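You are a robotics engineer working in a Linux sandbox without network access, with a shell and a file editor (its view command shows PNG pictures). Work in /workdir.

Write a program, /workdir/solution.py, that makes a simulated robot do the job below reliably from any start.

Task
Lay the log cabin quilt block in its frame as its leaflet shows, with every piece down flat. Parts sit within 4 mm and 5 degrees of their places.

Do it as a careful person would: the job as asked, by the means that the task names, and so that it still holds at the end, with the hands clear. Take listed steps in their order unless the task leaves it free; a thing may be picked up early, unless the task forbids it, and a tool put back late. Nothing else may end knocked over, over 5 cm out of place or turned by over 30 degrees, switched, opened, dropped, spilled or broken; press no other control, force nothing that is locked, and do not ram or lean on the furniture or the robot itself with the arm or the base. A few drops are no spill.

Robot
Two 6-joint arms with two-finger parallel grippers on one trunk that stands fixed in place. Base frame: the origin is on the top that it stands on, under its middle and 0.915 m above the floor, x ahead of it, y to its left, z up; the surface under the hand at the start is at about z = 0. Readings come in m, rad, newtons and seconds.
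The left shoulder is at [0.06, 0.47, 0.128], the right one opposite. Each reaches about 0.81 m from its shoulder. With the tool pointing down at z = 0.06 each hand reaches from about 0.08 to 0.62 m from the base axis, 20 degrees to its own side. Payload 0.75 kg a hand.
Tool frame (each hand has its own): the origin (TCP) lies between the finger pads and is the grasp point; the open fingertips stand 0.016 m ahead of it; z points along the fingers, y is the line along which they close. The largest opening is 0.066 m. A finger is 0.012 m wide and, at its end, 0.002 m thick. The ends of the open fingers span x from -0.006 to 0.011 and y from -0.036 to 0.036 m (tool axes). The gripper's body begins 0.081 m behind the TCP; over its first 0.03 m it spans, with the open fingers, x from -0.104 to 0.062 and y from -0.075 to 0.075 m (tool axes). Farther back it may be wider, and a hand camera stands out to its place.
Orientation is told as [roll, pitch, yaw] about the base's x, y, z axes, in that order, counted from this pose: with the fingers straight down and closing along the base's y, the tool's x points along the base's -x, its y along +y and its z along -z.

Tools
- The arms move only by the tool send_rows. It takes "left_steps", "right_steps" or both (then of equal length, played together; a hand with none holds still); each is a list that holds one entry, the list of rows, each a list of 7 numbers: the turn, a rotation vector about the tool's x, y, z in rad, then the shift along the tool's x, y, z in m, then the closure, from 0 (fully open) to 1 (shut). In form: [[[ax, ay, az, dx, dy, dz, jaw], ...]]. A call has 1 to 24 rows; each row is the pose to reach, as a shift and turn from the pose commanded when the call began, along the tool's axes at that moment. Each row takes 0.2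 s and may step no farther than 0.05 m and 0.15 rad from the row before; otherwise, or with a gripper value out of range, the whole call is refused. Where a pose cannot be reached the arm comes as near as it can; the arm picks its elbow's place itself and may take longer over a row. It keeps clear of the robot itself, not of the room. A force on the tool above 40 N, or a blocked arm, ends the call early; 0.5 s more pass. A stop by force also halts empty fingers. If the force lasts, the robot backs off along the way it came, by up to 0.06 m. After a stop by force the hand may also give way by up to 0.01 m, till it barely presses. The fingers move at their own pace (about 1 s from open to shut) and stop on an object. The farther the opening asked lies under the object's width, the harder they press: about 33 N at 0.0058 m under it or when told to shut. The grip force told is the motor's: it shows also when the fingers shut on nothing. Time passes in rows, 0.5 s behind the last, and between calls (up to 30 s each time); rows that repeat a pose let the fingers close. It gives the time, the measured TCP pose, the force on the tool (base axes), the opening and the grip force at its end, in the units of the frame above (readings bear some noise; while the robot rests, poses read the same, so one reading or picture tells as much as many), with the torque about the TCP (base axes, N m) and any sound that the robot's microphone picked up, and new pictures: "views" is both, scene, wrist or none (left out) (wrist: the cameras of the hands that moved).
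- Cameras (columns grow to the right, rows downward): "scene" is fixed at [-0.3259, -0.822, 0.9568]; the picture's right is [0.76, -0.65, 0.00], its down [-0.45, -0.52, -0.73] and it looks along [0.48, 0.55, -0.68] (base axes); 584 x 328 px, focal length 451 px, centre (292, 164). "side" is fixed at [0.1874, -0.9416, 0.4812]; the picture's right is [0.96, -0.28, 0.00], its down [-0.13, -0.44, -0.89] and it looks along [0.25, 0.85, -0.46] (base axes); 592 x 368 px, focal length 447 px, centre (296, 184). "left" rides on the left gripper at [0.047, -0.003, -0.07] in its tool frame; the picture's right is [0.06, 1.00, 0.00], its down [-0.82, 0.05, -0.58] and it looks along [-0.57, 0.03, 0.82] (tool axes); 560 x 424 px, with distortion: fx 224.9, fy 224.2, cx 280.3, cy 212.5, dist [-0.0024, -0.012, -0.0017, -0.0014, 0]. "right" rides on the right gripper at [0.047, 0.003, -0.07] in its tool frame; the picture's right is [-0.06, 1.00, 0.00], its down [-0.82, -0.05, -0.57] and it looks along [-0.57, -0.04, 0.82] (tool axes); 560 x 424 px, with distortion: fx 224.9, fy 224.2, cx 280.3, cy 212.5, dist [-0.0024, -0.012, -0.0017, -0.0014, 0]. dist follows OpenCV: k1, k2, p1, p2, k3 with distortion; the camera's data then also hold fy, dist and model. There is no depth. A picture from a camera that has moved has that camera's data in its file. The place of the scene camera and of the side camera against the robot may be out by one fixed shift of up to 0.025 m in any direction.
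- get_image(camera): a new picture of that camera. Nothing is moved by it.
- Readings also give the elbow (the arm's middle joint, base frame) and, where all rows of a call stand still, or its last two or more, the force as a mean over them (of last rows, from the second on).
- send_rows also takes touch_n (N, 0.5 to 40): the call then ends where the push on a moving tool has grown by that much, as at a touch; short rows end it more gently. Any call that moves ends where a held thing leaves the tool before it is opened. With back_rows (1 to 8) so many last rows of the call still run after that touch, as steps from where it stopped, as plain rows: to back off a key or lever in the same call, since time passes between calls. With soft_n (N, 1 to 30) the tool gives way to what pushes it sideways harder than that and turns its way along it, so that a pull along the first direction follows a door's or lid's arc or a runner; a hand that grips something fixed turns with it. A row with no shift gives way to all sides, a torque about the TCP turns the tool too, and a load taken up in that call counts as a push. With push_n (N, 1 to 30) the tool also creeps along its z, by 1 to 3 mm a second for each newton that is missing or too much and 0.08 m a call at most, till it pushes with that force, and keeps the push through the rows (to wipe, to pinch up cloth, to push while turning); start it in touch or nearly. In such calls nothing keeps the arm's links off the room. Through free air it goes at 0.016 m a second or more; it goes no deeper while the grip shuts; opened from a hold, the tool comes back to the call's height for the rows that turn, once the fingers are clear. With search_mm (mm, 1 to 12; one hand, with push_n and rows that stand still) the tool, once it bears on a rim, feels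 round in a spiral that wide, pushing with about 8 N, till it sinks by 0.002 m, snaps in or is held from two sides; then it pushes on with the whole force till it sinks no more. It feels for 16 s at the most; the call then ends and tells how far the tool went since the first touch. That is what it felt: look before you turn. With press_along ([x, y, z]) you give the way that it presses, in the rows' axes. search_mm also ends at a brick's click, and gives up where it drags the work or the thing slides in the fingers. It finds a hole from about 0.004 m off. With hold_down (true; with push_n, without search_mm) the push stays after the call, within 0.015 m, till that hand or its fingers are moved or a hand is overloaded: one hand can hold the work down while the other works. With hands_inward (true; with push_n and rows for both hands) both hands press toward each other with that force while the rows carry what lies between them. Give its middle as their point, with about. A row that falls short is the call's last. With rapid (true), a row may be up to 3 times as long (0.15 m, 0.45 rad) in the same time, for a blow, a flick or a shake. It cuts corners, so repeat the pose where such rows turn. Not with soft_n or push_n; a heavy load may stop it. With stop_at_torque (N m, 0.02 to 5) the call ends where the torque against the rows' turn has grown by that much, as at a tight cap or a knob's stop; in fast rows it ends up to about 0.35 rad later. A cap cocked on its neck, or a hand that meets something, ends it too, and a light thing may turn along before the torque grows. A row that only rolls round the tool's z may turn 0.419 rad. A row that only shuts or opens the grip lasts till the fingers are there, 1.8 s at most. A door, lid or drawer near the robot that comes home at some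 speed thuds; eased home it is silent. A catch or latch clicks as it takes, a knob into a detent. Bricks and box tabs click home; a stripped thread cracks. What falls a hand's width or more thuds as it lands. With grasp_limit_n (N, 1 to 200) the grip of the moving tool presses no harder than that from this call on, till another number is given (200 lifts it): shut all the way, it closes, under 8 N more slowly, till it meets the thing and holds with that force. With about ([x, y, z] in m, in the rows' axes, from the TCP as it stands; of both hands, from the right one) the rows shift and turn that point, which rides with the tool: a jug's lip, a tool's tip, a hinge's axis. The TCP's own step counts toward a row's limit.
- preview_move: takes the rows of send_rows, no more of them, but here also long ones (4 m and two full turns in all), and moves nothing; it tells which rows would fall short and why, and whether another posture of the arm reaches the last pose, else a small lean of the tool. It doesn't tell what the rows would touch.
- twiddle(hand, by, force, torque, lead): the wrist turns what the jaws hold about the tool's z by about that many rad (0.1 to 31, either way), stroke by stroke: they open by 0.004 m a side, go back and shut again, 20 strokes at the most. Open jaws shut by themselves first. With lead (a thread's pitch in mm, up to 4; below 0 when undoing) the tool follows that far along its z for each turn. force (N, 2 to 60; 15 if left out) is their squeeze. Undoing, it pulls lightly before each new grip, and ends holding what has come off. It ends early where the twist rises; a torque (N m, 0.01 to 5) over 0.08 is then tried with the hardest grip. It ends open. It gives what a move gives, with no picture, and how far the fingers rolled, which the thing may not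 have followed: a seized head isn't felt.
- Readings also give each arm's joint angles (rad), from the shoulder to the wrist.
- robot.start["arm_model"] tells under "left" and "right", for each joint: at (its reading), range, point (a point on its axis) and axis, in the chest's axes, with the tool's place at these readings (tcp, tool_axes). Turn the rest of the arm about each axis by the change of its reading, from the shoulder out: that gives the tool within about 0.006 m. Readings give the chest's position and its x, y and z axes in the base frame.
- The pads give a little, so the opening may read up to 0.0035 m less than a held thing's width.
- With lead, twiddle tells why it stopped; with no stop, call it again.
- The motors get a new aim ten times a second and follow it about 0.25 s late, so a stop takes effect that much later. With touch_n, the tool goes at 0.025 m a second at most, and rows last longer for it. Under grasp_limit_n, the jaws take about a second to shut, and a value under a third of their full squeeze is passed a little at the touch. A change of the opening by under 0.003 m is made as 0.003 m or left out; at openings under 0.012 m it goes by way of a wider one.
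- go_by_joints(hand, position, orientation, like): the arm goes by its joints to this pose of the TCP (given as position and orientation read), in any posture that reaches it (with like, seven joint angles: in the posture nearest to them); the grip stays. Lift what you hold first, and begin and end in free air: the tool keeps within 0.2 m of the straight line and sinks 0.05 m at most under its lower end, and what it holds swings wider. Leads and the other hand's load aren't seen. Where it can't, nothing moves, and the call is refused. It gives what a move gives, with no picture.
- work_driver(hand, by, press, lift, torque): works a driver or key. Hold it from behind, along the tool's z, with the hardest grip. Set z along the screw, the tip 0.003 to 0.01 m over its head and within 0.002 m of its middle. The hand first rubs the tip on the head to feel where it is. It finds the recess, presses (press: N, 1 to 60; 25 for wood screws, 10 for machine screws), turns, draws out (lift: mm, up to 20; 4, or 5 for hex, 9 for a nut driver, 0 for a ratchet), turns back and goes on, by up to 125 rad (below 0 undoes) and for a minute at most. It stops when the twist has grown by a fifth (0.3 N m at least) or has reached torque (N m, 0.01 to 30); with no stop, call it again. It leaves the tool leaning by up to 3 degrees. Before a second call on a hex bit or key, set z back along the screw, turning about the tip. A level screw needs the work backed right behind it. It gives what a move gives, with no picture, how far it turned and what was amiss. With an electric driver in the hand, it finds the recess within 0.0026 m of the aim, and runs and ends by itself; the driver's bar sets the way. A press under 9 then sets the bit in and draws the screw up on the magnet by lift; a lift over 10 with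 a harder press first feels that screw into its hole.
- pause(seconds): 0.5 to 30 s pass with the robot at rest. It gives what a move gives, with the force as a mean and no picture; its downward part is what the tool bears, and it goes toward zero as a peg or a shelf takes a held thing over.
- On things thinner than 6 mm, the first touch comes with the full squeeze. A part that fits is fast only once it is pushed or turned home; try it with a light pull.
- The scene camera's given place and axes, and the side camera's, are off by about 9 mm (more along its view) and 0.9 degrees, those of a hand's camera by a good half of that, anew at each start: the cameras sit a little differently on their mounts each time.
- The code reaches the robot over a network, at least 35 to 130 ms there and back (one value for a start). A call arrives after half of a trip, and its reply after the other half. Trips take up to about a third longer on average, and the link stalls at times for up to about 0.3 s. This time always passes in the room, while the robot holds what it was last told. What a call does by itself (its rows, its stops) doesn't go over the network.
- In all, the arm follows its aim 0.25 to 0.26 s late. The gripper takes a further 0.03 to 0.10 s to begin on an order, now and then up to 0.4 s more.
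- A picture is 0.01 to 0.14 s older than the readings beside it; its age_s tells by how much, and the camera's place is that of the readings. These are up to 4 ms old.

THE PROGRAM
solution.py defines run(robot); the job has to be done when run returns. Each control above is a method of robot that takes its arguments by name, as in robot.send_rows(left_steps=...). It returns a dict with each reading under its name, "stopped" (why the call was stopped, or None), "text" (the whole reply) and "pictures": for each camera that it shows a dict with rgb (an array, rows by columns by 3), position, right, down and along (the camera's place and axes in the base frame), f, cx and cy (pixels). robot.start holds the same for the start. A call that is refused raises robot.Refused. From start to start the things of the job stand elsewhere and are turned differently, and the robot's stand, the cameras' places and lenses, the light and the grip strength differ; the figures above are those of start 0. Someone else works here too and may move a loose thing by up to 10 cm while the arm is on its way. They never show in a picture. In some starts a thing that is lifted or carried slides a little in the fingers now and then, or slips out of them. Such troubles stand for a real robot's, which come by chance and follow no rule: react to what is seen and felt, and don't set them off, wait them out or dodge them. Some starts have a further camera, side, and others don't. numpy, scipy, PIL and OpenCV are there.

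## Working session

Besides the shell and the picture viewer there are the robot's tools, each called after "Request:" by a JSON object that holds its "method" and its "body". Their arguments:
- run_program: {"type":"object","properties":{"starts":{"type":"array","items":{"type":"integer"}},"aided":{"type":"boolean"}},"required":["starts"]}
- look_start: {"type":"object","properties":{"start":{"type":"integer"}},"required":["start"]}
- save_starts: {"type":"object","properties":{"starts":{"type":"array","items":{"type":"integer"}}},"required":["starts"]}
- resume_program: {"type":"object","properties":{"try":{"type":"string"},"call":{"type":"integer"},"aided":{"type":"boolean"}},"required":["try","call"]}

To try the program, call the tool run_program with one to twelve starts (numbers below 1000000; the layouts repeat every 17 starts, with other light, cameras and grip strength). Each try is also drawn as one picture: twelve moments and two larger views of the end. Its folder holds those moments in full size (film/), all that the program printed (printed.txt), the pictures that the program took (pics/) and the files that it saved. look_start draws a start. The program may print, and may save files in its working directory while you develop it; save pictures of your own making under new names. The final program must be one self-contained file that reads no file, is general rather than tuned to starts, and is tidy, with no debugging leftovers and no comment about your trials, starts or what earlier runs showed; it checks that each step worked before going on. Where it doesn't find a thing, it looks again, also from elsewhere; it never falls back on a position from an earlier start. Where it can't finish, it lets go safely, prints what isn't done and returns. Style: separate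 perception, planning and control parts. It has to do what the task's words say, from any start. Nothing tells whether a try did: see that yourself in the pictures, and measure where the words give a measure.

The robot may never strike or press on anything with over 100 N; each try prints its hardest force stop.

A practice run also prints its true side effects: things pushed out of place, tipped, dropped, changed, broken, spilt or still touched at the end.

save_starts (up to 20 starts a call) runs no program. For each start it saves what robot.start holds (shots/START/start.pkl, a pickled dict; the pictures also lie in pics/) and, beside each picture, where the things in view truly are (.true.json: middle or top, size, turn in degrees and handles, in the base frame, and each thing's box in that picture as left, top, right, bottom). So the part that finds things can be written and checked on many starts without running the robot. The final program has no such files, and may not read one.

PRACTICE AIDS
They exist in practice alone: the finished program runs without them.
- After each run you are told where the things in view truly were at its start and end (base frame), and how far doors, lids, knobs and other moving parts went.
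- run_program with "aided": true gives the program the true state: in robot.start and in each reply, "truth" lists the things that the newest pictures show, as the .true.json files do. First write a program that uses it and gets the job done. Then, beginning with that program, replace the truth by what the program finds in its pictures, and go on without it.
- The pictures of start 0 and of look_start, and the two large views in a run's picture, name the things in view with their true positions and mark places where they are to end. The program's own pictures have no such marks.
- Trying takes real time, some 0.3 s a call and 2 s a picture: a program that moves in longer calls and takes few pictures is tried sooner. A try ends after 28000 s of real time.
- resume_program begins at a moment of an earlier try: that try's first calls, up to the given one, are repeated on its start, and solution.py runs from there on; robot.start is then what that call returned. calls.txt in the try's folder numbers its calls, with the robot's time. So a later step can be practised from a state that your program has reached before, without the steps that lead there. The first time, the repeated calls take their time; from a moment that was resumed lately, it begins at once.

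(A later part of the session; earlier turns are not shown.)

```bash
cd /workdir && wc -l src/*.py && cat src/1_base.py && cat src/2_perception.py
```

```text
  320 src/1_base.py
  554 src/2_perception.py
  291 src/3_scene.py
  126 src/4_control.py
  570 src/5_planning.py
 1861 total
"""Lay the log cabin quilt block in its frame.

The file has five parts: geometry, models (of the block and of the arms), perception, control and
planning.  Lengths are in metres, angles in radians, poses are 4 x 4 matrices in the base frame.
"""
from collections import namedtuple
from operator import itemgetter

import cv2
import numpy as np
from numpy.linalg import inv, norm
from scipy.ndimage import gaussian_filter1d
from scipy.spatial.transform import Rotation

MM = 1e-3
DEG = np.pi / 180


# ======================================================================================
# Geometry
# ======================================================================================

def pose(position=(0, 0, 0), rotation=None):
    result = np.eye(4)
    result[:3, 3] = position
    if rotation is not None:
        result[:3, :3] = rotation
    return result


def turn(vector):
    return Rotation.from_rotvec(vector).as_matrix()


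def turn_of(rotation):
    return Rotation.from_matrix(rotation[:3, :3]).as_rotvec()


def shift(x=0.0, y=0.0, z=0.0):
    return pose((x, y, z))


def spin(x=0.0, y=0.0, z=0.0):
    return pose(rotation=turn((x, y, z)))


def twist(step):
    return pose(step[:3], turn(step[3:]))


def level(position, yaw):
    return pose(position, turn((0, 0, yaw)))


def yaw_of(placement):
    return np.arctan2(placement[1, 0], placement[0, 0])


def tilt_of(placement):
    return np.arccos(np.clip(placement[2, 2], -1, 1))


def apply(placement, points):
    return np.asarray(points) @ placement[:3, :3].T + placement[:3, 3]


def difference(goal, now):
    """Shift and turn, in base axes, that lead from one pose to the other."""
    return np.r_[goal[:3, 3] - now[:3, 3], turn_of(goal[:3, :3] @ now[:3, :3].T)]


def displaced(placement, step):
    """The pose shifted, and turned about its own origin, in base axes."""
    return pose(placement[:3, 3] + step[:3], turn(step[3:]) @ placement[:3, :3])


def carried(motions, origin, other):
    """What small shifts and turns (the columns) about one pose's origin are for another pose."""
    return np.r_[motions[:3] + np.cross(motions[3:].T, other[:3, 3] - origin[:3, 3]).T, motions[3:]]


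def spread(across, up, tilt, yaw, along=None):
    """Six standard deviations of a pose, from millimetres and degrees."""
    return np.array([(across if along is None else along) * MM, across * MM, up * MM,
                     tilt * DEG, tilt * DEG, yaw * DEG])


def wrap(angle, period=2 * np.pi):
    return (angle + period / 2) % period - period / 2


def unit(vectors):
    return vectors / np.maximum(norm(vectors, axis=-1, keepdims=True), 1e-12)


def ramp(value, zero, one):
    return np.clip((value - zero) / (one - zero), 0, 1)


FINGERS_DOWN = pose(rotation=np.diag([-1.0, 1.0, -1.0]))


def read_tool(reply, side):
    rotation = Rotation.from_euler('xyz', reply[side + '_orientation']).as_matrix()
    return pose(reply[side + '_position'], rotation) @ FINGERS_DOWN


# ======================================================================================
# Models
# ======================================================================================

class Mishap(Exception):
    """A step did not go as planned; it can be tried again."""


CELL = 25 * MM              # the pattern's grid
SEAM = 0.5 * MM             # a piece is this much smaller than its cells
FLOOR = 16 * MM             # height of the frame's floor
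RIM_TOP = 23 * MM
RIM_SHOULDER = 21.5 * MM    # where the outline of the rounded rim shows
OPENING = 100.5 * MM        # half the width inside the rim
OUTSIDE = 118.25 * MM       # half the width of the frame
TRAY_FLOOR, TRAY_LIP = 5 * MM, 14 * MM
WORK_DEPTH = (0.08, 0.47)   # nearer stands the robot; what stands farther ahead is no part of the job

# The leaflet's view from above, in the order of its steps.  x and y are ranges of cells,
# x away from the robot and y to its left.
Entry = namedtuple('Entry', 'name colour x y height')
PATTERN = (
    Entry('long blue log', 'blue', (-4, 4), (3, 4), 15 * MM),
    Entry('short blue log', 'blue', (-4, -3), (-4, 3), 15 * MM),
    Entry('long pink log', 'pink', (-3, 4), (-4, -3), 15 * MM),
    Entry('short pink log', 'pink', (3, 4), (-3, 3), 15 * MM),
    Entry('long purple log', 'purple', (-3, 3), (2, 3), 23 * MM),
    Entry('short purple log', 'purple', (-3, -2), (-3, 2), 23 * MM),
    Entry('long yellow log', 'yellow', (-2, 3), (-3, -2), 23 * MM),
    Entry('short yellow log', 'yellow', (2, 3), (-2, 2), 23 * MM),
    Entry('long green log', 'green', (-2, 2), (1, 2), 31 * MM),
    Entry('short green log', 'green', (-2, -1), (-2, 1), 31 * MM),
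    Entry('long cream log', 'cream', (-1, 2), (-2, -1), 31 * MM),
    Entry('short cream log', 'cream', (1, 2), (-1, 1), 31 * MM),
    Entry('red hearth square', 'red', (-1, 1), (-1, 1), 39 * MM),
)

Box = namedtuple('Box', 'centre half material')


class Body:
    """A rigid thing, made of boxes.  Its pose is None while it is not known."""

    UNKNOWNS = 6
    pose = None

    @property
    def estimate(self):
        return self.pose

    def adjust(self, estimate, step):
        self.pose = displaced(estimate, step)


class Frame(Body):
    """A wooden slab with four rim bars.  Its origin is on the table, under its middle."""

    name = 'frame'
    on_frame = True

    def __init__(self):
        self.boxes = [Box(np.array([0, 0, FLOOR / 2]), np.array([OUTSIDE, OUTSIDE, FLOOR / 2]), 'wood')]
        width = 8.75 * MM
        middle = OUTSIDE - width
        for quarter in range(4):
            rotation = turn((0, 0, quarter * np.pi / 2))
            self.boxes.append(Box(rotation @ (middle, width, (FLOOR + RIM_SHOULDER) / 2),
                                  abs(rotation @ (width, middle, (RIM_SHOULDER - FLOOR) / 2)), 'rim'))


class Piece(Body):
    """A log or the hearth.  Its origin is its middle, x runs along it and z is up as it lies."""

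    def __init__(self, entry):
        self.name, self.colour = entry.name, entry.colour
        cells = np.array([np.ptp(entry.x), np.ptp(entry.y)])
        self.shape = np.array([cells.max() * CELL - SEAM, cells.min() * CELL - SEAM, entry.height])
        self.place = level((np.mean(entry.x) * CELL, np.mean(entry.y) * CELL, FLOOR + entry.height / 2),
                           0.0 if cells[0] >= cells[1] else np.pi / 2)
        self.on_side = False
        self.on_frame = False       # it rests on the frame and moves with it
        self.laid = False
        self.footing = None         # the place on its tray where it lay at first
        self.trace = None           # where it was before it got lost
        self.print = None           # what the face that is up looks like
        self.top = None             # and the face that belongs up
        self.tumbles = 0            # how often it may have rolled since that face was last seen

    @property
    def size(self):
        return self.shape[[0, 2, 1]] if self.on_side else self.shape

    @property
    def boxes(self):
        return [Box(np.zeros(3), self.size / 2, self.colour)]

    @property
    def period(self):
        """The turn about z that leaves it as it was."""
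        return np.pi / 2 if self.size[0] == self.size[1] else np.pi

    @property
    def overturned(self):
        """If a whole round of turning does not show its top, a face of the same size will do."""
        return self.on_side or 0 < self.tumbles < 5

    def lose(self):
        self.trace, self.pose, self.on_frame = self.pose, None, False
        self.tumbles += self.top is not None

    def points(self, count=2):
        """A lattice of points through it, in its own axes; by default its corners."""
        return (np.indices((count, 2, 2)).reshape(3, -1).T / (count - 1, 1, 1) - 0.5) * self.size

    def freedom(self, along, across, up, tilt):
        """A spread, from how many millimetres the middle may shift and the ends may rise."""
        half = self.size[0] / 2
        return np.array([along, across, up, tilt / max(half, 0.05), tilt / half, across / half]) * MM


class Chain:
    """The kinematics of one arm, from the robot's own model."""

    JOINTS = [0, 1, 3, 4, 5, 6]
    STRAIGHTEST_ELBOW = 0.5

    def __init__(self, start, side):
        model, chest = start['arm_model'][side], np.asarray(start['chest position'])
        self.side = side
        self.rest = np.array(model['at'])[self.JOINTS]
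        self.points = np.array(model['point'])[self.JOINTS] + chest
        self.axes = unit(np.array(model['axis'])[self.JOINTS])
        self.tool = pose(model['tcp'] + chest, Rotation.from_matrix(np.transpose(model['tool_axes'])).as_matrix())
        self.shoulder = self.points[1]
        self.wrist = apply(inv(self.tool), self.points[4])
        stretched = self.rest.copy()
        stretched[2] = self.STRAIGHTEST_ELBOW
        self.span = norm(apply(self.forward(stretched)[0], self.wrist) - self.shoulder)

    def forward(self, angles):
        """The tool's pose and its Jacobian."""
        motion, points, axes = np.eye(4), [], []
        for point, axis, rotation in zip(self.points, self.axes, turn(self.axes * (angles - self.rest)[:, None])):
            points.append(apply(motion, point))
            axes.append(motion[:3, :3] @ axis)
            motion = motion @ pose(point - rotation @ point, rotation)
        tool = motion @ self.tool
        return tool, np.hstack([np.cross(axes, tool[:3, 3] - points), axes]).T

    def inverse(self, goal, angles):
        for _ in range(30):
            tool, jacobian = self.forward(angles)
            error = difference(goal, tool)
            if abs(error).max() < 1e-6:
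                return angles
            step = np.linalg.solve(jacobian.T @ jacobian + 1e-6 * np.eye(6), jacobian.T @ error)
            angles = angles + step / max(1, abs(step).max() / 0.2)
        raise Mishap('a pose is out of reach')

    def angles_in(self, reply):
        """The joint angles that give the pose read, which is finer than the angles read."""
        angles = np.array(reply[self.side + '_joint angles'])[self.JOINTS]
        nearly_straight = angles[2] < self.STRAIGHTEST_ELBOW - 0.1      # then the pose hardly tells them
        return angles if nearly_straight else self.inverse(read_tool(reply, self.side), angles)

    def reaches(self, tool):
        return norm(apply(tool, self.wrist) - self.shoulder) <= self.span

    def drawn_in(self, tool):
        """The pose, moved level toward the shoulder if it is beyond reach."""
        out = apply(tool, self.wrist) - self.shoulder
        excess = norm(out[:2]) - np.sqrt(max(self.span ** 2 - out[2] ** 2, 0.01))
        return shift(*-unit(out[:2]) * max(excess, 0)) @ tool


class Calibration:
    """Where the middle between an arm's fingers truly is, for the angles that its motors read.

    The unknowns are the errors of the arm's foot, of its joints' zeros and of the hand, and a
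    remainder that holds only nearby.
    """

    UNKNOWNS = 24
    FOOT, ZEROS, HAND, REMAINDER = (slice(first, first + 6) for first in range(0, UNKNOWNS, 6))
    SPREAD = np.r_[spread(3, 5, 0.4, 0), np.array([0.6, 0.6, 0.6, 2.6, 1.7, 2.6]) * DEG,
                   spread(0.5, 2, 0.25, 0), spread(0.4, 0.4, 0.12, 0.1)]
    PADS = shift(x=3.5 * MM)        # their middle lies off the axis of the last joint

    def __init__(self, chain):
        self.chain, self.estimate = chain, np.zeros(self.UNKNOWNS)

    def adjust(self, estimate, step):
        self.estimate = estimate + step

    def _ends(self, estimate):
        foot = pose(self.chain.shoulder) @ twist(estimate[self.FOOT]) @ pose(-self.chain.shoulder)
        return foot, self.PADS @ twist(estimate[self.HAND]) @ twist(estimate[self.REMAINDER])

    def _tool(self, angles, estimate):
        foot, hand = self._ends(estimate)
        return foot @ self.chain.forward(angles + estimate[self.ZEROS])[0] @ hand

    def tool(self, angles):
        return self._tool(angles, self.estimate)

    def angles_for(self, tool, near):
        (foot, hand), zeros = self._ends(self.estimate), self.estimate[self.ZEROS]
        return self.chain.inverse(inv(foot) @ tool @ inv(hand), near + zeros) - zeros

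    def jacobian(self, angles):
        tool = self.tool(angles)
        return np.transpose([difference(self._tool(angles, self.estimate + step), tool) / 1e-5
                             for step in 1e-5 * np.eye(self.UNKNOWNS)])


# ======================================================================================
# Perception
# ======================================================================================

# Per material its shades, lit, shaded or overexposed: hue and its tolerance in degrees, then the
# ranges of saturation and of brightness, where the table's white has brightness 1.
SHADES = {
    'blue': [(222, 12, 0.25, 1.0, 0.12, 2.0)],
    'purple': [(266, 14, 0.20, 1.0, 0.12, 2.0), (290, 28, 0.25, 1.0, 0.08, 0.45)],
    'green': [(125, 22, 0.18, 1.0, 0.12, 2.0)],
    'red': [(358, 7, 0.42, 1.0, 0.15, 2.0)],
    'yellow': [(55, 8, 0.22, 1.0, 0.70, 2.0), (43, 7, 0.50, 1.0, 0.30, 2.0), (60, 8, 0.10, 1.0, 1.0, 2.0)],
    'pink': [(322, 27, 0.05, 0.35, 0.85, 2.0), (346, 16, 0.20, 0.48, 0.30, 1.0)],
    'cream': [(0, 360, 0.0, 0.05, 1.02, 2.0), (52, 30, 0.025, 0.12, 0.85, 2.0), (46, 16, 0.08, 0.32, 0.50, 0.92)],
    'rim': [(0, 24, 0.06, 0.42, 0.15, 0.78)],
    'wood': [(40, 12, 0.12, 0.55, 0.65, 2.0)],
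}
MATERIALS = list(SHADES)
PALE = ('pink', 'cream')    # these lose their hue where the picture is overexposed

# The outline of the finger on the tool's +y side as its camera sees it, y counted from the pad:
# along the inner back edge to the tip, then up the outer front edge and out along its carriage.
FINGERTIP = 16 * MM
FINGER_OUTLINE = np.array([(-21.6, 4.7, -30), (-4.75, 0, 16), (4.75, 0, 16), (4.75, 3.1, 16),
                           (10.4, 15.1, -12), (13.0, 20.5, -24), (14.5, 70, -24)]) * MM

PROFILE_STEP = 0.5          # pixels between the samples across an edge


def table_white(rgb):
    """The colour of the table: the median of the bright pixels that have hardly any hue."""
    pixels = rgb.reshape(-1, 3).astype(np.float32)
    most, least = pixels.max(1), pixels.min(1)
    pale = (most - least < 0.14 * most) & (most < 253)
    pale &= least > 0.8 * np.percentile(least[pale], 90)
    return np.median(pixels[pale], axis=0)


def finger_outlines(opening):
    outline = FINGER_OUTLINE + (0, opening / 2, 0)
    return outline, outline * (1, -1, 1)


class Picture:
    """A hand camera's picture, freed of lens distortion, with the pose that it was taken from."""

    def __init__(self, data, white, calibration, angles, mount):
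        self.calibration, self.angles, self.mount = calibration, angles, mount
        self.place()
        self.focal = np.array([data['f'], data.get('fy', data['f'])])
        self.centre = np.array([data['cx'], data['cy']])
< truncated lines 381-616 >
....edges > share and self.colour > share - 0.15
                and sum(end > 0.35 for end in self.ends) >= ends and min(self.ends, default=1) > 0.12)


class Belief:
    """The covariance of the errors of some things' estimates, as a Kalman filter keeps it."""

    def __init__(self, things):
        ends = np.cumsum([thing.UNKNOWNS for thing in things])
        self.slots = {thing: slice(end - thing.UNKNOWNS, end) for thing, end in zip(things, ends)}
        self.covariance = np.zeros((ends[-1], ends[-1]))

    def fade(self, thing, kept):
        """Keeps only this share of each of the thing's errors."""
        shares = np.ones(len(self.covariance))
        shares[self.slots[thing]] = kept
        self.covariance *= np.outer(shares, shares)

    def loosen(self, effects):
        """Adds independent errors; effects tells per thing how each of them moves its unknowns."""
        root = np.zeros((len(self.covariance), next(iter(effects.values())).shape[1]))
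        for thing, effect in effects.items():
            root[self.slots[thing]] = effect
        self.covariance += root @ root.T

    def unsettle(self, body, own, riders=()):
        """The body may have moved by a spread in its own axes, and the riders along with it."""
        motions = np.kron(np.eye(2), body.pose[:3, :3]) * own
        self.loosen({each: carried(motions, body.pose, each.pose) for each in (body, *riders)})

    def put(self, body, placement, own, witness=None):
        """Starts the body anew at a pose.  If a picture or an arm is the witness of that pose, the
        body shares the errors of its calibration, except where the spread is zero."""
        body.pose = placement
        self.fade(body, 0)
        if witness:
            shared = carried(witness.calibration.jacobian(witness.angles), witness.tool, placement)
            transfer = np.eye(len(self.covariance))
            transfer[self.slots[body], self.slots[witness.calibration]] = shared * np.c_[own > 0]
            self.covariance = transfer @ self.covariance @ transfer.T
        self.unsettle(body, own)
        return self


class Fit:
    """Changes the estimates, as far as the belief allows, until the edges of the measured bodies
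    lie on the picture's.  Its own unknowns are independent and counted in standard deviations."""

    FAINTEST_EDGE = 9

    def __init__(self, belief, picture, bodies, measured):
        self.belief, self.picture, self.bodies, self.measured = belief, picture, list(bodies), measured
        effect = np.zeros((1 + len(measured), 6, len(belief.covariance)))
        if picture.calibration in belief.slots:
            effect[0, :, belief.slots[picture.calibration]] = picture.calibration.jacobian(picture.angles)
        for rows, body in zip(effect[1:], measured):
            rows[:, belief.slots[body]] = np.eye(6)
        effect = np.vstack(effect)
        variances, axes = np.linalg.eigh(effect @ belief.covariance @ effect.T)
        deviations, axes = np.sqrt(variances[variances > 1e-12]), axes[:, variances > 1e-12]
        self.root, self.gain = axes * deviations, belief.covariance @ effect.T @ axes / deviations
        self.first = {thing: thing.estimate for thing in belief.slots if thing.estimate is not None}
        self.moved, self.information = np.zeros(len(deviations)), np.eye(len(deviations))

    def _move(self, step):
        self.moved = self.moved + step
        changes = self.gain @ self.moved
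        for thing, estimate in self.first.items():
            thing.adjust(estimate, changes[self.belief.slots[thing]])
        self.picture.place()

    def conclude(self, confirmed):
        """Adds what the picture told to the belief if it is confirmed, and else takes it all back."""
        if confirmed:
            self.belief.covariance -= self.gain @ (np.eye(len(self.moved)) - inv(self.information)) @ self.gain.T
        else:
            self._move(-self.moved)
        return confirmed

    def search(self, *bodies):
        """Coarse alignment of bodies that move as one, as far across the picture as they may be off."""
        for share, farthest in ((1, 35), (0.4, 12)):
            edges = Edges(self.picture, self.bodies, bodies)
            if len(edges.point) < 8:
                break
            some = slice(None, None, 1 + len(edges.point) // 400)
            jacobian = edges.jacobian(self.measured)[some] @ self.root
            reach = int(min(farthest, share * (4 * np.percentile(norm(jacobian, axis=1), 90) + 3)))
            if reach > 4:
                weights = (edges.length / np.sqrt(edges.edge_length + 10))[some]
                ways = np.linalg.svd(jacobian * np.sqrt(weights)[:, None], full_matrices=False)[2][:6]
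                self._move(best_step(edges.evidence(reach)[some], weights, jacobian @ ways.T, ways @ self.moved) @ ways)
        return self

    def refine(self):
        """Fine alignment of all together, by robust least squares."""
        for reach in (3, 2, 1.5):
            edges = Edges(self.picture, self.bodies, self.measured)
            if not len(edges.point):
                break
            offsets, strength = edges.offsets(reach)
            jacobian = edges.jacobian(self.measured)
            shared = 0.12 ** 2 + (0.12 * MM * norm(jacobian[:, :3], axis=1)) ** 2     # by a whole edge
            trust = edges.length / (5 * 0.4 ** 2 + edges.edge_length * shared)
            trust *= ramp(strength, self.FAINTEST_EDGE - 3, 25) * np.where(edges.alone, 1, 0.1)
            jacobian, step = jacobian @ self.root, np.zeros(len(self.moved))
            for scale in np.array([1, 0.6, 0.4, 0.3]) * reach:
                weights = trust / (1 + ((offsets - jacobian @ step) / scale) ** 2) ** 2
                self.information = jacobian.T @ (jacobian * weights[:, None]) + np.eye(len(step))
                step = np.linalg.solve(self.information, jacobian.T @ (weights * offsets) - self.moved)
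            self._move(step)
        return self

    def support(self, *bodies):
        """How far the picture bears the bodies out: the length of their edges in view, the share
        of it that is found, that share at each end in view, and the share of the right colour."""
        edges = Edges(self.picture, self.bodies, bodies)
        if len(edges.point) < 8:
            return Support(0, 0, [], 0)
        offsets, strength = edges.offsets(2)
        scale = self.picture.focal[0] / apply(inv(self.picture.camera), edges.point)[:, 2]
        tolerance = np.where(edges.alone, np.clip(0.6 * MM * scale, 1, 2), 2.5)
        found = (abs(offsets) < tolerance) & (strength > self.FAINTEST_EDGE)
        weights = edges.length * np.where(edges.alone, 1, 0.3)
        across = edges.normal[:, None] * np.c_[[2.5, 4, 5.5]]
        inside, outside = edges.pixel[:, None] - across, edges.pixel[:, None] + across
        colour = np.zeros(len(found))
        for material in np.unique(edges.inside):
            mine = edges.inside == material
            colour[mine] = sample(self.picture.likeness(MATERIALS[material]), inside[mine]).max(1)
        ends = {}
        for edge in np.unique(edges.edge[edges.end != 0]):
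            mine = edges.edge == edge
            if mine.sum() >= 4:
                within, beyond = (np.median(sample(self.picture.rgb, side[mine]), axis=(0, 1))
                                  for side in (inside, outside))
                shown = max(found[mine].mean() * ramp(norm(within - beyond), 8, 18), 0.7 * edges.merges[mine].mean())
                end = edges.end[mine][0]
                ends[end] = max(ends.get(end, 0), colour[mine].mean() * max(shown, 0.25))
        return Support(edges.length.sum(), np.average(found, weights=weights), list(ends.values()),
                       np.average(colour, weights=weights))


class Print:
    """The dots on a piece's top, as one picture shows them.  In later pictures they tell how the
    piece lies, also where its ends merge with what is behind them."""

    STEP = 0.6 * MM
    MARGIN = 1.5 * MM
    BLUR = 2.5                              # pixels by which the surroundings shine into the top
    FARTHEST_SLIDE = np.array([40, 12])     # steps along and across
    FAIR_MATCH, GOOD_MATCH = 0.55, 0.8

    def __init__(self, picture, piece):
        self.size, self.period = piece.size, piece.period
        self.freedom = piece.freedom(4, 2, 3, 6)
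        self.freedom[3] = 1 * DEG
        self.points, self.strip = self._grid(0), self._grid(self.FARTHEST_SLIDE)
        self.shade, self.known = self._top(picture, piece.pose)

    def _grid(self, beyond):
        rows, columns = (self.size[:2] / 2 - self.MARGIN) // self.STEP + beyond
        x, y = np.mgrid[-rows:rows + 1, -columns:columns + 1] * self.STEP
        return np.dstack([x, y, np.full(x.shape, self.size[2] / 2)])

    @staticmethod
    def _flattened(picture, placement, points):
        """The green, in which all prints show, at points of the top's plane, and which of them are in view."""
        pixels = picture.project(apply(placement, points))
        shade = np.log(np.maximum(sample(picture.rgb, pixels)[..., 1], 0) + 20)
        return shade, np.float32(sample(picture.clear, pixels) > 0.99)

    def _top(self, picture, placement):
        """The same for the top itself, without its blurred border."""
        shade, clear = self._flattened(picture, placement, self.points)
        scales = norm(np.gradient(picture.project(apply(placement, self.points)), self.STEP, axis=(0, 1)), axis=3)
        border = (self.size[:2] / 2 - abs(self.points[..., :2])) * scales.transpose(1, 2, 0)
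        return shade, clear * (border.min(2) > self.BLUR)

    @staticmethod
    def _dots(shade, known, blur):
        """The shade without its grain and without the slow changes of the light."""
        fine, coarse = (cv2.GaussianBlur(shade * known, (0, 0), width)
                        / (cv2.GaussianBlur(known, (0, 0), width) + 1e-6) for width in (blur, 1.5 + blur))
        return (fine - coarse) * known

    def _slide(self, picture, placement):
        """The best match of the print, and its pose, among poses that differ by a slide."""
        shade, clear = self._flattened(picture, placement, self.strip)
        seen, dots = self._dots(shade, clear, 1.5), self._dots(self.shade, self.known, 1.5)
        seen, dots = (np.tanh(image / (2 * dots.std() + 1e-6)) for image in (seen, dots))
        product, energy = (cv2.matchTemplate(*pair, cv2.TM_CCORR) for pair in ((seen, dots), (seen ** 2, self.known)))
        matches = product / np.sqrt(np.maximum(energy, 0) * (dots ** 2).sum() + 1e-6)
        steps = np.unravel_index(matches.argmax(), matches.shape) - self.FARTHEST_SLIDE
        return matches.max(), placement @ shift(*steps * self.STEP)

    def _settle(self, picture, guess):
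        """The match and the pose after least squares on the shades."""
        own, moved = self.freedom, np.zeros(6)
        for blur in (3, 3, 2, 2, 1.2, 1.2, 1.2):
            placement = guess @ twist(moved * own)
            shade, clear = self._top(picture, placement)
            both = clear * self.known
            inner = cv2.erode(both, np.ones((3, 3))) > 0
            if inner.sum() < 0.4 * self.known.sum() + 1:
                return 0, guess
            seen, dots = (self._dots(image, both, blur) for image in (shade, self.shade))
            slope, points = np.dstack(np.gradient(seen, self.STEP))[inner], self.points[inner]
            seen, dots, rays = seen[inner], dots[inner], points - apply(inv(placement), picture.camera[:3, 3])
            push = np.c_[slope, -(slope * rays[:, :2]).sum(1) / rays[:, 2]]
            jacobian = np.c_[push, np.cross(points, push)] * own
            misses = dots * seen.std() / (dots.std() + 1e-9) - seen
            weights = 1 / (8 * np.pi * blur ** 2 * (misses.var() + 0.25 * misses ** 2) + 1e-12)
            moved += np.linalg.solve(jacobian.T @ (jacobian * weights[:, None]) + np.eye(6),
                                     jacobian.T @ (weights * misses) - moved)
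        return seen @ dots / (norm(seen) * norm(dots) + 1e-9), guess @ twist(moved * own)

    def locate(self, picture, guess):
        """The pose, at the guess or slid and tipped from it, at which the print shows; else None."""
        match, placement = self._settle(picture, guess)
        if match < self.GOOD_MATCH:
            tries = [self._slide(picture, guess @ shift(z=up * MM) @ spin(y=pitch * DEG, z=yaw * DEG))
                     for up in (-6, -3, 0, 3) for pitch in range(-24, 25, 3) for yaw in (-2, 0, 2)]
            other = self._settle(picture, max(tries, key=itemgetter(0))[1])
            if other[0] > match + 0.05:
                match, placement = other
        return placement if match >= self.FAIR_MATCH else None


def calibrate_mount(pictures, nominal):
    """The camera's true pose in the tool frame, from the outline of the fingers in pictures that
    are given as (picture, opening).  Returns it with the share of the outline that was found."""
    limits = spread(5, 5, 0.5, 0.5)
    views = []
    for picture, opening in pictures:
        points, tangents = [], []
        for outline, sense in zip(finger_outlines(opening), (1, -1)):
            for corner, count in ((0, 24), (1, 6), (3, 24)):
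                side = outline[corner + 1] - outline[corner]
                points.append(outline[corner] + np.outer((np.arange(count) + 1) / (count + 1), side))
                tangents.append(np.tile(unit(side) * sense * MM, (count, 1)))
        views.append((picture, picture.rgb.max(2), np.vstack(points), np.vstack(tangents)))

    def outline_in(picture, points, tangents, steps):
        mounts = nominal[:3, :3] @ Rotation.from_rotvec(steps[:, 3:] * limits[3:]).as_matrix()
        eyes = nominal[:3, 3] + steps[:, :3] * limits[:3]
        pixel, ahead = (picture.pixels((place - eyes[:, None]) @ mounts) for place in (points, points + tangents))
        return pixel, unit((ahead - pixel)[..., ::-1] * (1, -1))

    def contrast(steps, blur):
        shares = []
        for picture, brightness, points, tangents in views:
            smooth = cv2.GaussianBlur(brightness, (0, 0), blur)
            pixel, normal = outline_in(picture, points, tangents, steps)
            inside, outside = (sample(smooth, pixel + normal * sense * max(blur, 0.8)) for sense in (-1, 1))
            shares.append((outside - inside) / (abs(outside - inside) + 60))
        return np.hstack(shares)

    random = np.random.default_rng(0)
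    mean, covariance = np.zeros(6), np.eye(6) * 1.5
    for blur in (8, 6, 4, 3, 2, 1.5, 1, 0.7, 0.5, 0.5, 0.5, 0.5):
        steps = random.multivariate_normal(mean, covariance, 1000)
        elite = steps[np.argsort(0.5 * (steps ** 2).sum(1) - 300 * contrast(steps, blur).mean(1))[:60]]
        mean, covariance = elite.mean(0), 2 * np.cov(elite.T)
    mount = pose(nominal[:3, 3] + mean[:3] * limits[:3], nominal[:3, :3] @ turn(mean[3:] * limits[3:]))
    return mount, (contrast(mean[None], 0.5) > 0.2).mean()
```

```bash
cd /workdir && cat src/3_scene.py
```

```text
class HandCamera:
    """Turns the robot's replies into pictures, once it knows how it sits on the hand."""

    def __init__(self, start, calibration):
        self.calibration, self.side = calibration, calibration.chain.side
        data = start['pictures'][self.side]
        axes = Rotation.from_matrix(np.c_[data['right'], data['down'], data['along']]).as_matrix()
        self.mount = inv(read_tool(start, self.side) @ Calibration.PADS) @ pose(data['position'], axes)
        self.white = table_white(data['rgb'])

    def picture(self, reply):
        picture = Picture(reply['pictures'][self.side], self.white, self.calibration,
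                          self.calibration.chain.angles_in(reply), self.mount)
        picture.hide_fingers(reply[self.side + '_opening'])
        return picture

    def calibrate(self, replies):
        self.white = np.median([table_white(reply['pictures'][self.side]['rgb']) for reply in replies], axis=0)
        views = [(self.picture(reply), reply[self.side + '_opening']) for reply in replies]
        mount, share = calibrate_mount(views, self.mount)
        if share > 0.7:
            self.mount = mount
        return share > 0.7


class TopView:
    """What a picture shows, laid out as seen from straight above, for matching outlines."""

    def __init__(self, picture, step):
        self.picture, self.step = picture, step
        eye, ahead = picture.camera[:3, 3], picture.camera[:3, 2]
        axis = self._axis(max(0.3, 1.1 * eye[2]))
        self.grid = eye[:2] + eye[2] * ahead[:2] + np.dstack(np.meshgrid(axis, axis, indexing='ij'))

    def _axis(self, radius):
        return np.arange(-(radius // self.step), radius // self.step + 1) * self.step

    def layer(self, image, height):
        return sample(image, self.picture.project(np.dstack([self.grid, np.full(self.grid.shape[:2], height)])))

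    def matches(self, terms, radius, period, count):
        """The best (score, position, yaw) for a sum of terms (layer, stencil(x, y), weight)."""
        x, y = np.meshgrid(self._axis(radius), self._axis(radius), indexing='ij')
        yaws = np.arange(-period / 2, period / 2, 5 * DEG)
        scores = np.zeros((len(yaws),) + self.grid.shape[:2], np.float32)
        for score, cos, sin in zip(scores, np.cos(yaws), np.sin(yaws)):
            for layer, stencil, weight in terms:
                kernel = np.float32(stencil(abs(cos * x + sin * y), abs(cos * y - sin * x)))
                score += cv2.filter2D(layer, -1, weight * kernel / kernel.sum(), borderType=cv2.BORDER_CONSTANT)
        best = scores.max(0)
        peaks = np.argwhere((best == cv2.dilate(best, np.ones((9, 9)))) & (best > 0.25))
        return [(best[row, column], self.grid[row, column], yaws[scores[:, row, column].argmax()])
                for row, column in sorted(peaks, key=lambda peak: -best[tuple(peak)])[:count]]


def frame_candidates(picture):
    """Poses at which a square of dark rim shows, the camera being a little higher or lower."""
    def band(inner, outer):
        return lambda x, y: (inner <= np.maximum(x, y)) & (np.maximum(x, y) < outer)

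    view, eye, found = TopView(picture, 4 * MM), picture.camera[:3, 3], []
    for scale in (0.93, 1, 1.07):
        rim, wood = (view.layer(picture.likeness(material) * picture.clear, eye[2] - scale * (eye[2] - RIM_TOP))
                     for material in ('rim', 'wood'))
        terms = [(rim, band(OPENING, OUTSIDE), 1), (rim, band(OUTSIDE + 6 * MM, OUTSIDE + 20 * MM), -0.5),
                 (rim, band(OPENING - 20 * MM, OPENING - 6 * MM), -0.5), (wood, band(0, OPENING), 0.3)]
        found += [(score, level((*eye[:2] + (position - eye[:2]) / scale, 0), yaw))
                  for score, position, yaw in view.matches(terms, 0.19, np.pi / 2, 1)]
    return [placement for _, placement in sorted(found, key=lambda match: -match[0])]


def piece_candidates(picture, piece, base, bodies):
    """Poses at which the piece's colour fills its outline, if it lies at the height base."""
    unexplained = picture.clear.copy()
    for body in bodies:
        if body.boxes[0].material == piece.colour:
            cv2.fillPoly(unexplained, [np.int32(picture.outline(body))], 0)
    if (picture.likeness(piece.colour) * unexplained).sum() < 80:
        return []
    view = TopView(picture, 3 * MM)
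    length, width, height = piece.size
    levels = (base + 0.2 * height, base + height)
    clear = np.minimum(*(view.layer(unexplained, z) for z in levels))
    filled = np.minimum(*(view.layer(picture.likeness(piece.colour), z) for z in levels)) * clear

    def inside(x, y, margin=0.0):
        return (x < length / 2 + margin) & (y < width / 2 + margin)

    around = filled + 0.3 * (1 - clear)
    terms = [(1.5 * filled - 0.5 * clear, inside, 1),
             (around, lambda x, y: inside(x, y, 12 * MM) & (y > width / 2 + 3 * MM), -0.5),
             (around, lambda x, y: inside(x, y, 12 * MM) & (x > length / 2 + 3 * MM) & (y < width / 2), -0.5)]
    return [level((*position, base + height / 2), yaw)
            for _, position, yaw in view.matches(terms, length / 2 + 25 * MM, np.pi, 3)]


class Scene:
    """Where the frame and the pieces are.  Each picture refines that and the arms' calibration."""

    NEARBY = 0.08       # how far a calibration's remainder holds

    def __init__(self, calibrations):
        self.frame = Frame()
        self.pieces = [Piece(entry) for entry in PATTERN]
        self.held = None
        self.belief = Belief([*calibrations, self.frame, *self.pieces])
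        for calibration in calibrations:
            self.belief.loosen({calibration: np.diag(Calibration.SPREAD)})
        self._viewpoints = {}

    def bodies(self):
        return [body for body in [self.frame] + self.pieces if body.pose is not None and body is not self.held]

    def on_frame(self):
        return [body for body in self.bodies() if body.on_frame]

    def unsettle(self, body, own):
        self.belief.unsettle(body, own, self.on_frame() if body is self.frame else ())

    def put(self, piece, placement, own, witness):
        """Notes the piece at a new pose, which a picture or an arm tells within a spread."""
        self.belief.put(piece, placement, own, witness)
        piece.on_frame = (self.frame.pose is not None and
                          abs(apply(inv(self.frame.pose), placement[:3, 3])[:2]).max() < OUTSIDE)

    def forget_around(self, tool):
        for piece in self.pieces:
            if piece in self.bodies() and not piece.on_frame and norm(difference(piece.pose, tool)[:2]) < 0.2:
                piece.lose()

    def enter(self, picture):
        """Lets the calibration's remainder fade with the way from that camera's last picture."""
        calibration = picture.calibration
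        step = difference(picture.tool, self._viewpoints.get(calibration, picture.tool))
        self._viewpoints[calibration] = picture.tool
        kept = np.ones(Calibration.UNKNOWNS)
        kept[Calibration.REMAINDER] = 0.95 * np.exp(-(norm(step[:3]) + 0.1 * norm(step[3:])) / self.NEARBY)
        calibration.estimate = calibration.estimate * kept
        self.belief.fade(calibration, kept)
        self.belief.loosen({calibration: np.diag(np.sqrt(1 - kept ** 2) * Calibration.SPREAD)})
        picture.place()

    def follow_frame(self, picture, *unsettled, anew=False):
        """Aligns the frame and what rests on it, but for the unsettled pieces, with the picture.
        Tells whether they are there: anew the picture has to prove that, else only not to gainsay it."""
        group = [body for body in self.on_frame() if body not in unsettled]
        fit = Fit(self.belief, picture, self.bodies(), group).search(*group).refine()
        support = fit.support(*group)
        length, share = (500, 0.75) if anew else (120, 0.5)
        return fit.conclude(support.length > length and support.edges > share) or (support.length < 180 and not anew)

    def _fit_alone(self, picture, piece, guess, own):
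        """Aligns the piece's edges with the picture, leaving all else as it is."""
        bodies = [body for body in self.bodies() if body is not piece] + [piece]
        return Fit(Belief([piece]).put(piece, guess, own), picture, bodies, [piece]).search(piece).refine()

    def _follow_print(self, picture, piece):
        """Aligns the piece by its print, if that shows near by, and then by its edges."""
        placement = piece.print.locate(picture, piece.pose) if piece.print else None
        if placement is not None:
            self._fit_alone(picture, piece, placement, piece.freedom(0.6, 0.4, 0.8, 1.2))
        return placement is not None

    def follow_piece(self, picture, piece):
        """Aligns the piece with the picture, and tells whether it is about where it was."""
        if self._follow_print(picture, piece):
            self.put(piece, piece.pose, piece.freedom(0.5, 0.3, 0.7, 0.7), picture)
            return True
        fit = Fit(self.belief, picture, self.bodies(), [piece]).search(piece).refine()
        return fit.conclude(fit.support(piece).confirms(ends=1, share=0.6))

    def follow_held(self, picture, grip):
        """The held piece's pose in the tool frame, or None if it is not about where grip says."""
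        piece = self.held
        piece.pose = picture.tool @ grip
        if not self._follow_print(picture, piece):
            fit = self._fit_alone(picture, piece, piece.pose, piece.freedom(1, 0.7, 2, 2))
            if not fit.support(piece).confirms(ends=1, share=0.6):
                return None
        picture.hide_piece(piece)
        return inv(picture.tool) @ piece.pose

    def shows(self, picture, piece):
        """Whether the piece's top is in view and has its colour."""
        pixels = picture.project(apply(piece.pose, (np.mgrid[-0.4:0.4:9j, -0.3:0.3:3j, 0.5:1].reshape(3, -1).T
                                                    * piece.size)))
        bodies = self.bodies()
        mine = faces_seen(picture, bodies, pixels) == face_label(bodies.index(piece), piece.colour, 2, 1)
        pixels = pixels[mine & (sample(picture.clear, pixels) > 0.99)]
        return len(pixels) > 3 and sample(picture.likeness(piece.colour), pixels).mean() > 0.4

    def highest(self):
        return max([RIM_TOP] + [apply(piece.pose, piece.points())[:, 2].max()
                                for piece in self.bodies() if piece is not self.frame])

    def clearance(self, points, but=None):
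        """How far the points keep from the table and from the bodies."""
        return min([points[:, 2].min()] +
                   [(abs(apply(inv(body.pose), points) - box.centre) - box.half).max(1).min()
                    for body in self.bodies() if body is not but for box in body.boxes])

    def clutter(self, picture, points):
        """The share of the points at which the picture shows a piece's colour, but the model no piece."""
        pixels = picture.project(points)
        free = (faces_seen(picture, self.bodies(), pixels) < 0) * sample(picture.clear * picture.tinted, pixels)
        colours = {piece.colour for piece in self.pieces if not piece.laid}
        return np.mean(free * np.max([sample(picture.likeness(colour), pixels) for colour in colours], axis=0))

    def find_frame(self, picture):
        """Looks for the frame all over the picture; what rests on it goes along."""
        frame = self.frame
        before = {body: body.pose for body in self.on_frame()}
        last = before.get(frame, pose())
        for candidate in frame_candidates(picture):
            frame.pose = level(candidate[:3, 3], yaw_of(last) + wrap(yaw_of(candidate) - yaw_of(last), np.pi / 2))
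            for body in before:
                body.pose = frame.pose @ inv(last) @ before[body]
            self.unsettle(frame, spread(8, 0, 0, 3))
            if self.follow_frame(picture, anew=True):
                return True
        frame.pose = None
        for body in before:
            body.pose = before[body]
        return False

    def _find(self, picture, piece, guesses, own, ends, share):
        """Notes the piece at the possible pose that fits best from the guesses, if that is confirmed."""
        fits = []
        for guess in guesses:
            support = self._fit_alone(picture, piece, guess, own).support(piece)
            if support.confirms(ends, share) and -4 * MM < self.room_below(piece) < TRAY_LIP + 4 * MM:
                fits.append((support.merit - 0.05 * abs(np.sin(2 * tilt_of(piece.pose))), piece.pose))
        piece.pose = None
        if fits:
            self.put(piece, max(fits, key=itemgetter(0))[1], own / 2, picture)
        return bool(fits)

    def room_below(self, piece):
        return self.clearance(apply(piece.pose, piece.points(25)), but=piece)

    def _candidates(self, picture, piece, bases):
        piece.pose, piece.print, piece.on_side = None, None, False
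        return [candidate for base in bases for candidate in piece_candidates(picture, piece, base, self.bodies())
                if WORK_DEPTH[0] < candidate[0, 3] < WORK_DEPTH[1]]

    def find_on_tray(self, picture, piece, ends):
        """Looks all over the picture for the piece, lying flat on a tray."""
        guesses = self._candidates(picture, piece, [TRAY_FLOOR])
        return self._find(picture, piece, guesses, piece.freedom(6, 5, 6, 0), ends, share=0.8)

    def find_missing(self, picture):
        for piece in self.pieces:
            if piece.pose is None and not piece.tumbles:
                self.find_on_tray(picture, piece, ends=2)

    def find_anyhow(self, picture, piece, ends, share):
        """Looks all over the picture for the piece, leaning or, if it may have rolled, on any face."""
        rolls = np.pi / 8 * (np.arange(8) if piece.tumbles else np.arange(-1, 2))
        guesses = [candidate @ spin(z=yaw) @ spin(x=roll)
                   for candidate in self._candidates(picture, piece, np.array([5, 18, 31, 44]) * MM)
                   for yaw in np.arange(0, np.pi, piece.period) for roll in rolls]
        if not self._find(picture, piece, guesses, spread(5, 6, 9, 4), ends, share):
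            return False
        quarters = max(range(4), key=lambda count: (piece.pose @ spin(x=count * np.pi / 2))[2, 2])
        piece.pose, piece.on_side = piece.pose @ spin(x=quarters * np.pi / 2), quarters % 2 == 1
        return True

    def find_closely(self, picture, piece):
        """Looks for the piece in a picture from near by."""
        if self.find_on_tray(picture, piece, ends=1) and self.recognise(picture, piece):
            return True
        found = self.find_anyhow(picture, piece, ends=1, share=0.8)
        if found:
            self.recognise(picture, piece)
        return found

    def recognise(self, picture, piece):
        """Gets to know the face of the piece that is up, and tells whether that is its top."""
        if piece.tumbles:
            upright = piece.pose @ shift(z=(piece.size[2] - piece.shape[2]) / 2)
            for yaw in np.arange(0, 2 * np.pi, piece.top.period):
                placement = piece.top.locate(picture, upright @ spin(z=yaw))
                if placement is not None:
                    piece.pose, piece.print, piece.on_side, piece.tumbles = placement, piece.top, False, 0
                    break
        piece.print = piece.print or Print(picture, piece)
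        if not piece.tumbles:
            piece.top = piece.print
        return not piece.tumbles
```

```bash
cd /workdir && cat src/4_control.py
```

```text
# ======================================================================================
# Control
# ======================================================================================

class Arm:
    """Moves one hand to true poses.

    Each soft joint only moves once its command leads it by enough to overcome weight and
    friction, so the rows carry that lead.  The last row of a move leads by the weight alone, so
    that the joints do not creep on.
    """

    WIDEST = 0.066
    FAST, SLOW, GENTLE = 28 * MM, 12 * MM, 3 * MM       # mean way per row
    TURN_PER_METRE = 3.2                                # a row's turn per way

    def __init__(self, robot, side):
        self.robot, self.side = robot, side
        self.chain = Chain(robot.start, side)
        self.calibration = Calibration(self.chain)
        self.reply = robot.start
        self.command = None                 # the pose last sent; unknown at first and after a stop
        self.closure = 0.0
        self.learnt = np.zeros((2, 6))      # additions to the leads, backward and forward

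    @property
    def angles(self):
        return self.chain.angles_in(self.reply)

    @property
    def tool(self):
        return self.calibration.tool(self.angles)

    @property
    def opening(self):
        return self.reply[self.side + '_opening']

    def _command_for(self, angles, directions):
        """The pose to send for these angles, the joints moving backward (-1), forward (1) or not."""
        reach = norm((self.chain.forward(angles)[0][:3, 3] - self.chain.shoulder)[:2])
        backward, forward = self.learnt + 1e-3 * np.array([[-3, -1.5 - 87 * reach, -13, -2.5, -4, -3],
                                                           [3, 9.5 - 29 * reach, 0.5, 2.5, 5, 3]])
        return self.chain.forward(angles + (backward + forward + directions * (forward - backward)) / 2)[0]

    def _path(self, goals, pace):
        """Poses a row apart, easing into and out of each goal."""
        path = [self.tool]
        for goal in goals:
            first = path[-1]
            step = difference(goal, first)
            rows = int(np.ceil(max(norm(step[:3]), norm(step[3:]) / self.TURN_PER_METRE) / pace)) + 1
            path += [displaced(first, step * (1 - np.cos(np.pi * row / rows)) / 2) for row in range(1, rows + 1)]
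        return path[1:]

    def _follow(self, goals, pace):
        """Goes through the poses.  Gives the joints' last directions and their misses."""
        angles = [self.angles]
        for tool in self._path(goals, pace):
            angles.append(self.calibration.angles_for(tool, angles[-1]))
        changes = np.diff(angles, axis=0)
        directions = np.sign(changes) * (abs(changes) > 1e-4)
        commands = [self._command_for(*row) for row in zip(angles, np.vstack([directions[0], directions]))]
        self._send(commands + [commands[-1], self._command_for(angles[-1], 0)])
        return directions[-1], angles[-1] - self.angles

    def _send(self, commands):
        poses = [self.command]
        for command in commands:
            first = poses[-1]
            step = difference(command, first)
            parts = int(max(norm(step[:3]) / 0.049, norm(step[3:]) / 0.147)) + 1
            poses += [displaced(first, step * (part + 1) / parts) for part in range(parts)]
        for batch in np.array_split(poses[1:], np.ceil((len(poses) - 1) / 24)):
            self._rows([[*turn_of(step), *step[:3, 3]] for step in inv(self.command) @ batch])
            self.command = batch[-1]

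    def _rows(self, rows):
        rows = [[*map(float, row), self.closure] for row in rows]
        self._call(self.robot.send_rows, views='none', **{self.side + '_steps': [rows]})

    def _call(self, control, **arguments):
        try:
            self.reply = control(**arguments)
            trouble = self.reply['stopped'] or ('out of reach' if 'out of reach' in self.reply['text'] else None)
        except self.robot.Refused as refusal:
            trouble = refusal
        if trouble:
            self.command = None
            raise Mishap(f'the {self.side} arm stopped: {trouble}')

    def move(self, *goals, pace=FAST, within=None):
        """Goes through the poses; in free air, within tells how near to settle at the last."""
        directions, misses = self._follow(goals, pace)
        for _ in range(4 if within else 0):
            for row, direction in enumerate((-1, 1)):
                self.learnt[row] += 0.15 * misses * (directions == direction)
            self.learnt = np.clip(self.learnt, -6e-3, 6e-3)
            miss = difference(goals[-1], self.tool)
            if max(abs(miss[:3]).max(), 0.1 * abs(miss[3:]).max()) < within:
                break
            directions, misses = self._follow(goals[-1:], self.GENTLE)

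    def regain(self, rise, yaws):
        """Rises to free air and levels the hand by the joints, within a range of yaws.  After that
        the command is known."""
        if rise > 10 * MM:
            self.command = self._command_for(self.angles, 0)
            self._follow([self.chain.drawn_in(shift(z=rise) @ self.tool)], self.SLOW)
        reading = read_tool(self.reply, self.side)
        yaw = float(np.clip(yaw_of(reading @ FINGERS_DOWN), *yaws))
        goal = self.chain.drawn_in(level(reading[:3, 3] + (0, 0, 10 * MM), yaw) @ FINGERS_DOWN)
        self._call(self.robot.go_by_joints, hand=self.side, position=goal[:3, 3].tolist(),
                   orientation=[0.0, 0.0, yaw], like=list(self.reply[self.side + '_joint angles']))
        self.command = goal

    def set_fingers(self, opening, wait=True):
        """Sets the opening at once, or else during the next move."""
        self.closure = float(np.clip(1 - opening / self.WIDEST, 0, 1))
        if wait:
            self._rows([np.zeros(6)])

    def photograph(self):
        """The last readings together with a new picture."""
        return {**self.reply, 'pictures': self.robot.get_image(camera=self.side)['pictures']}
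```

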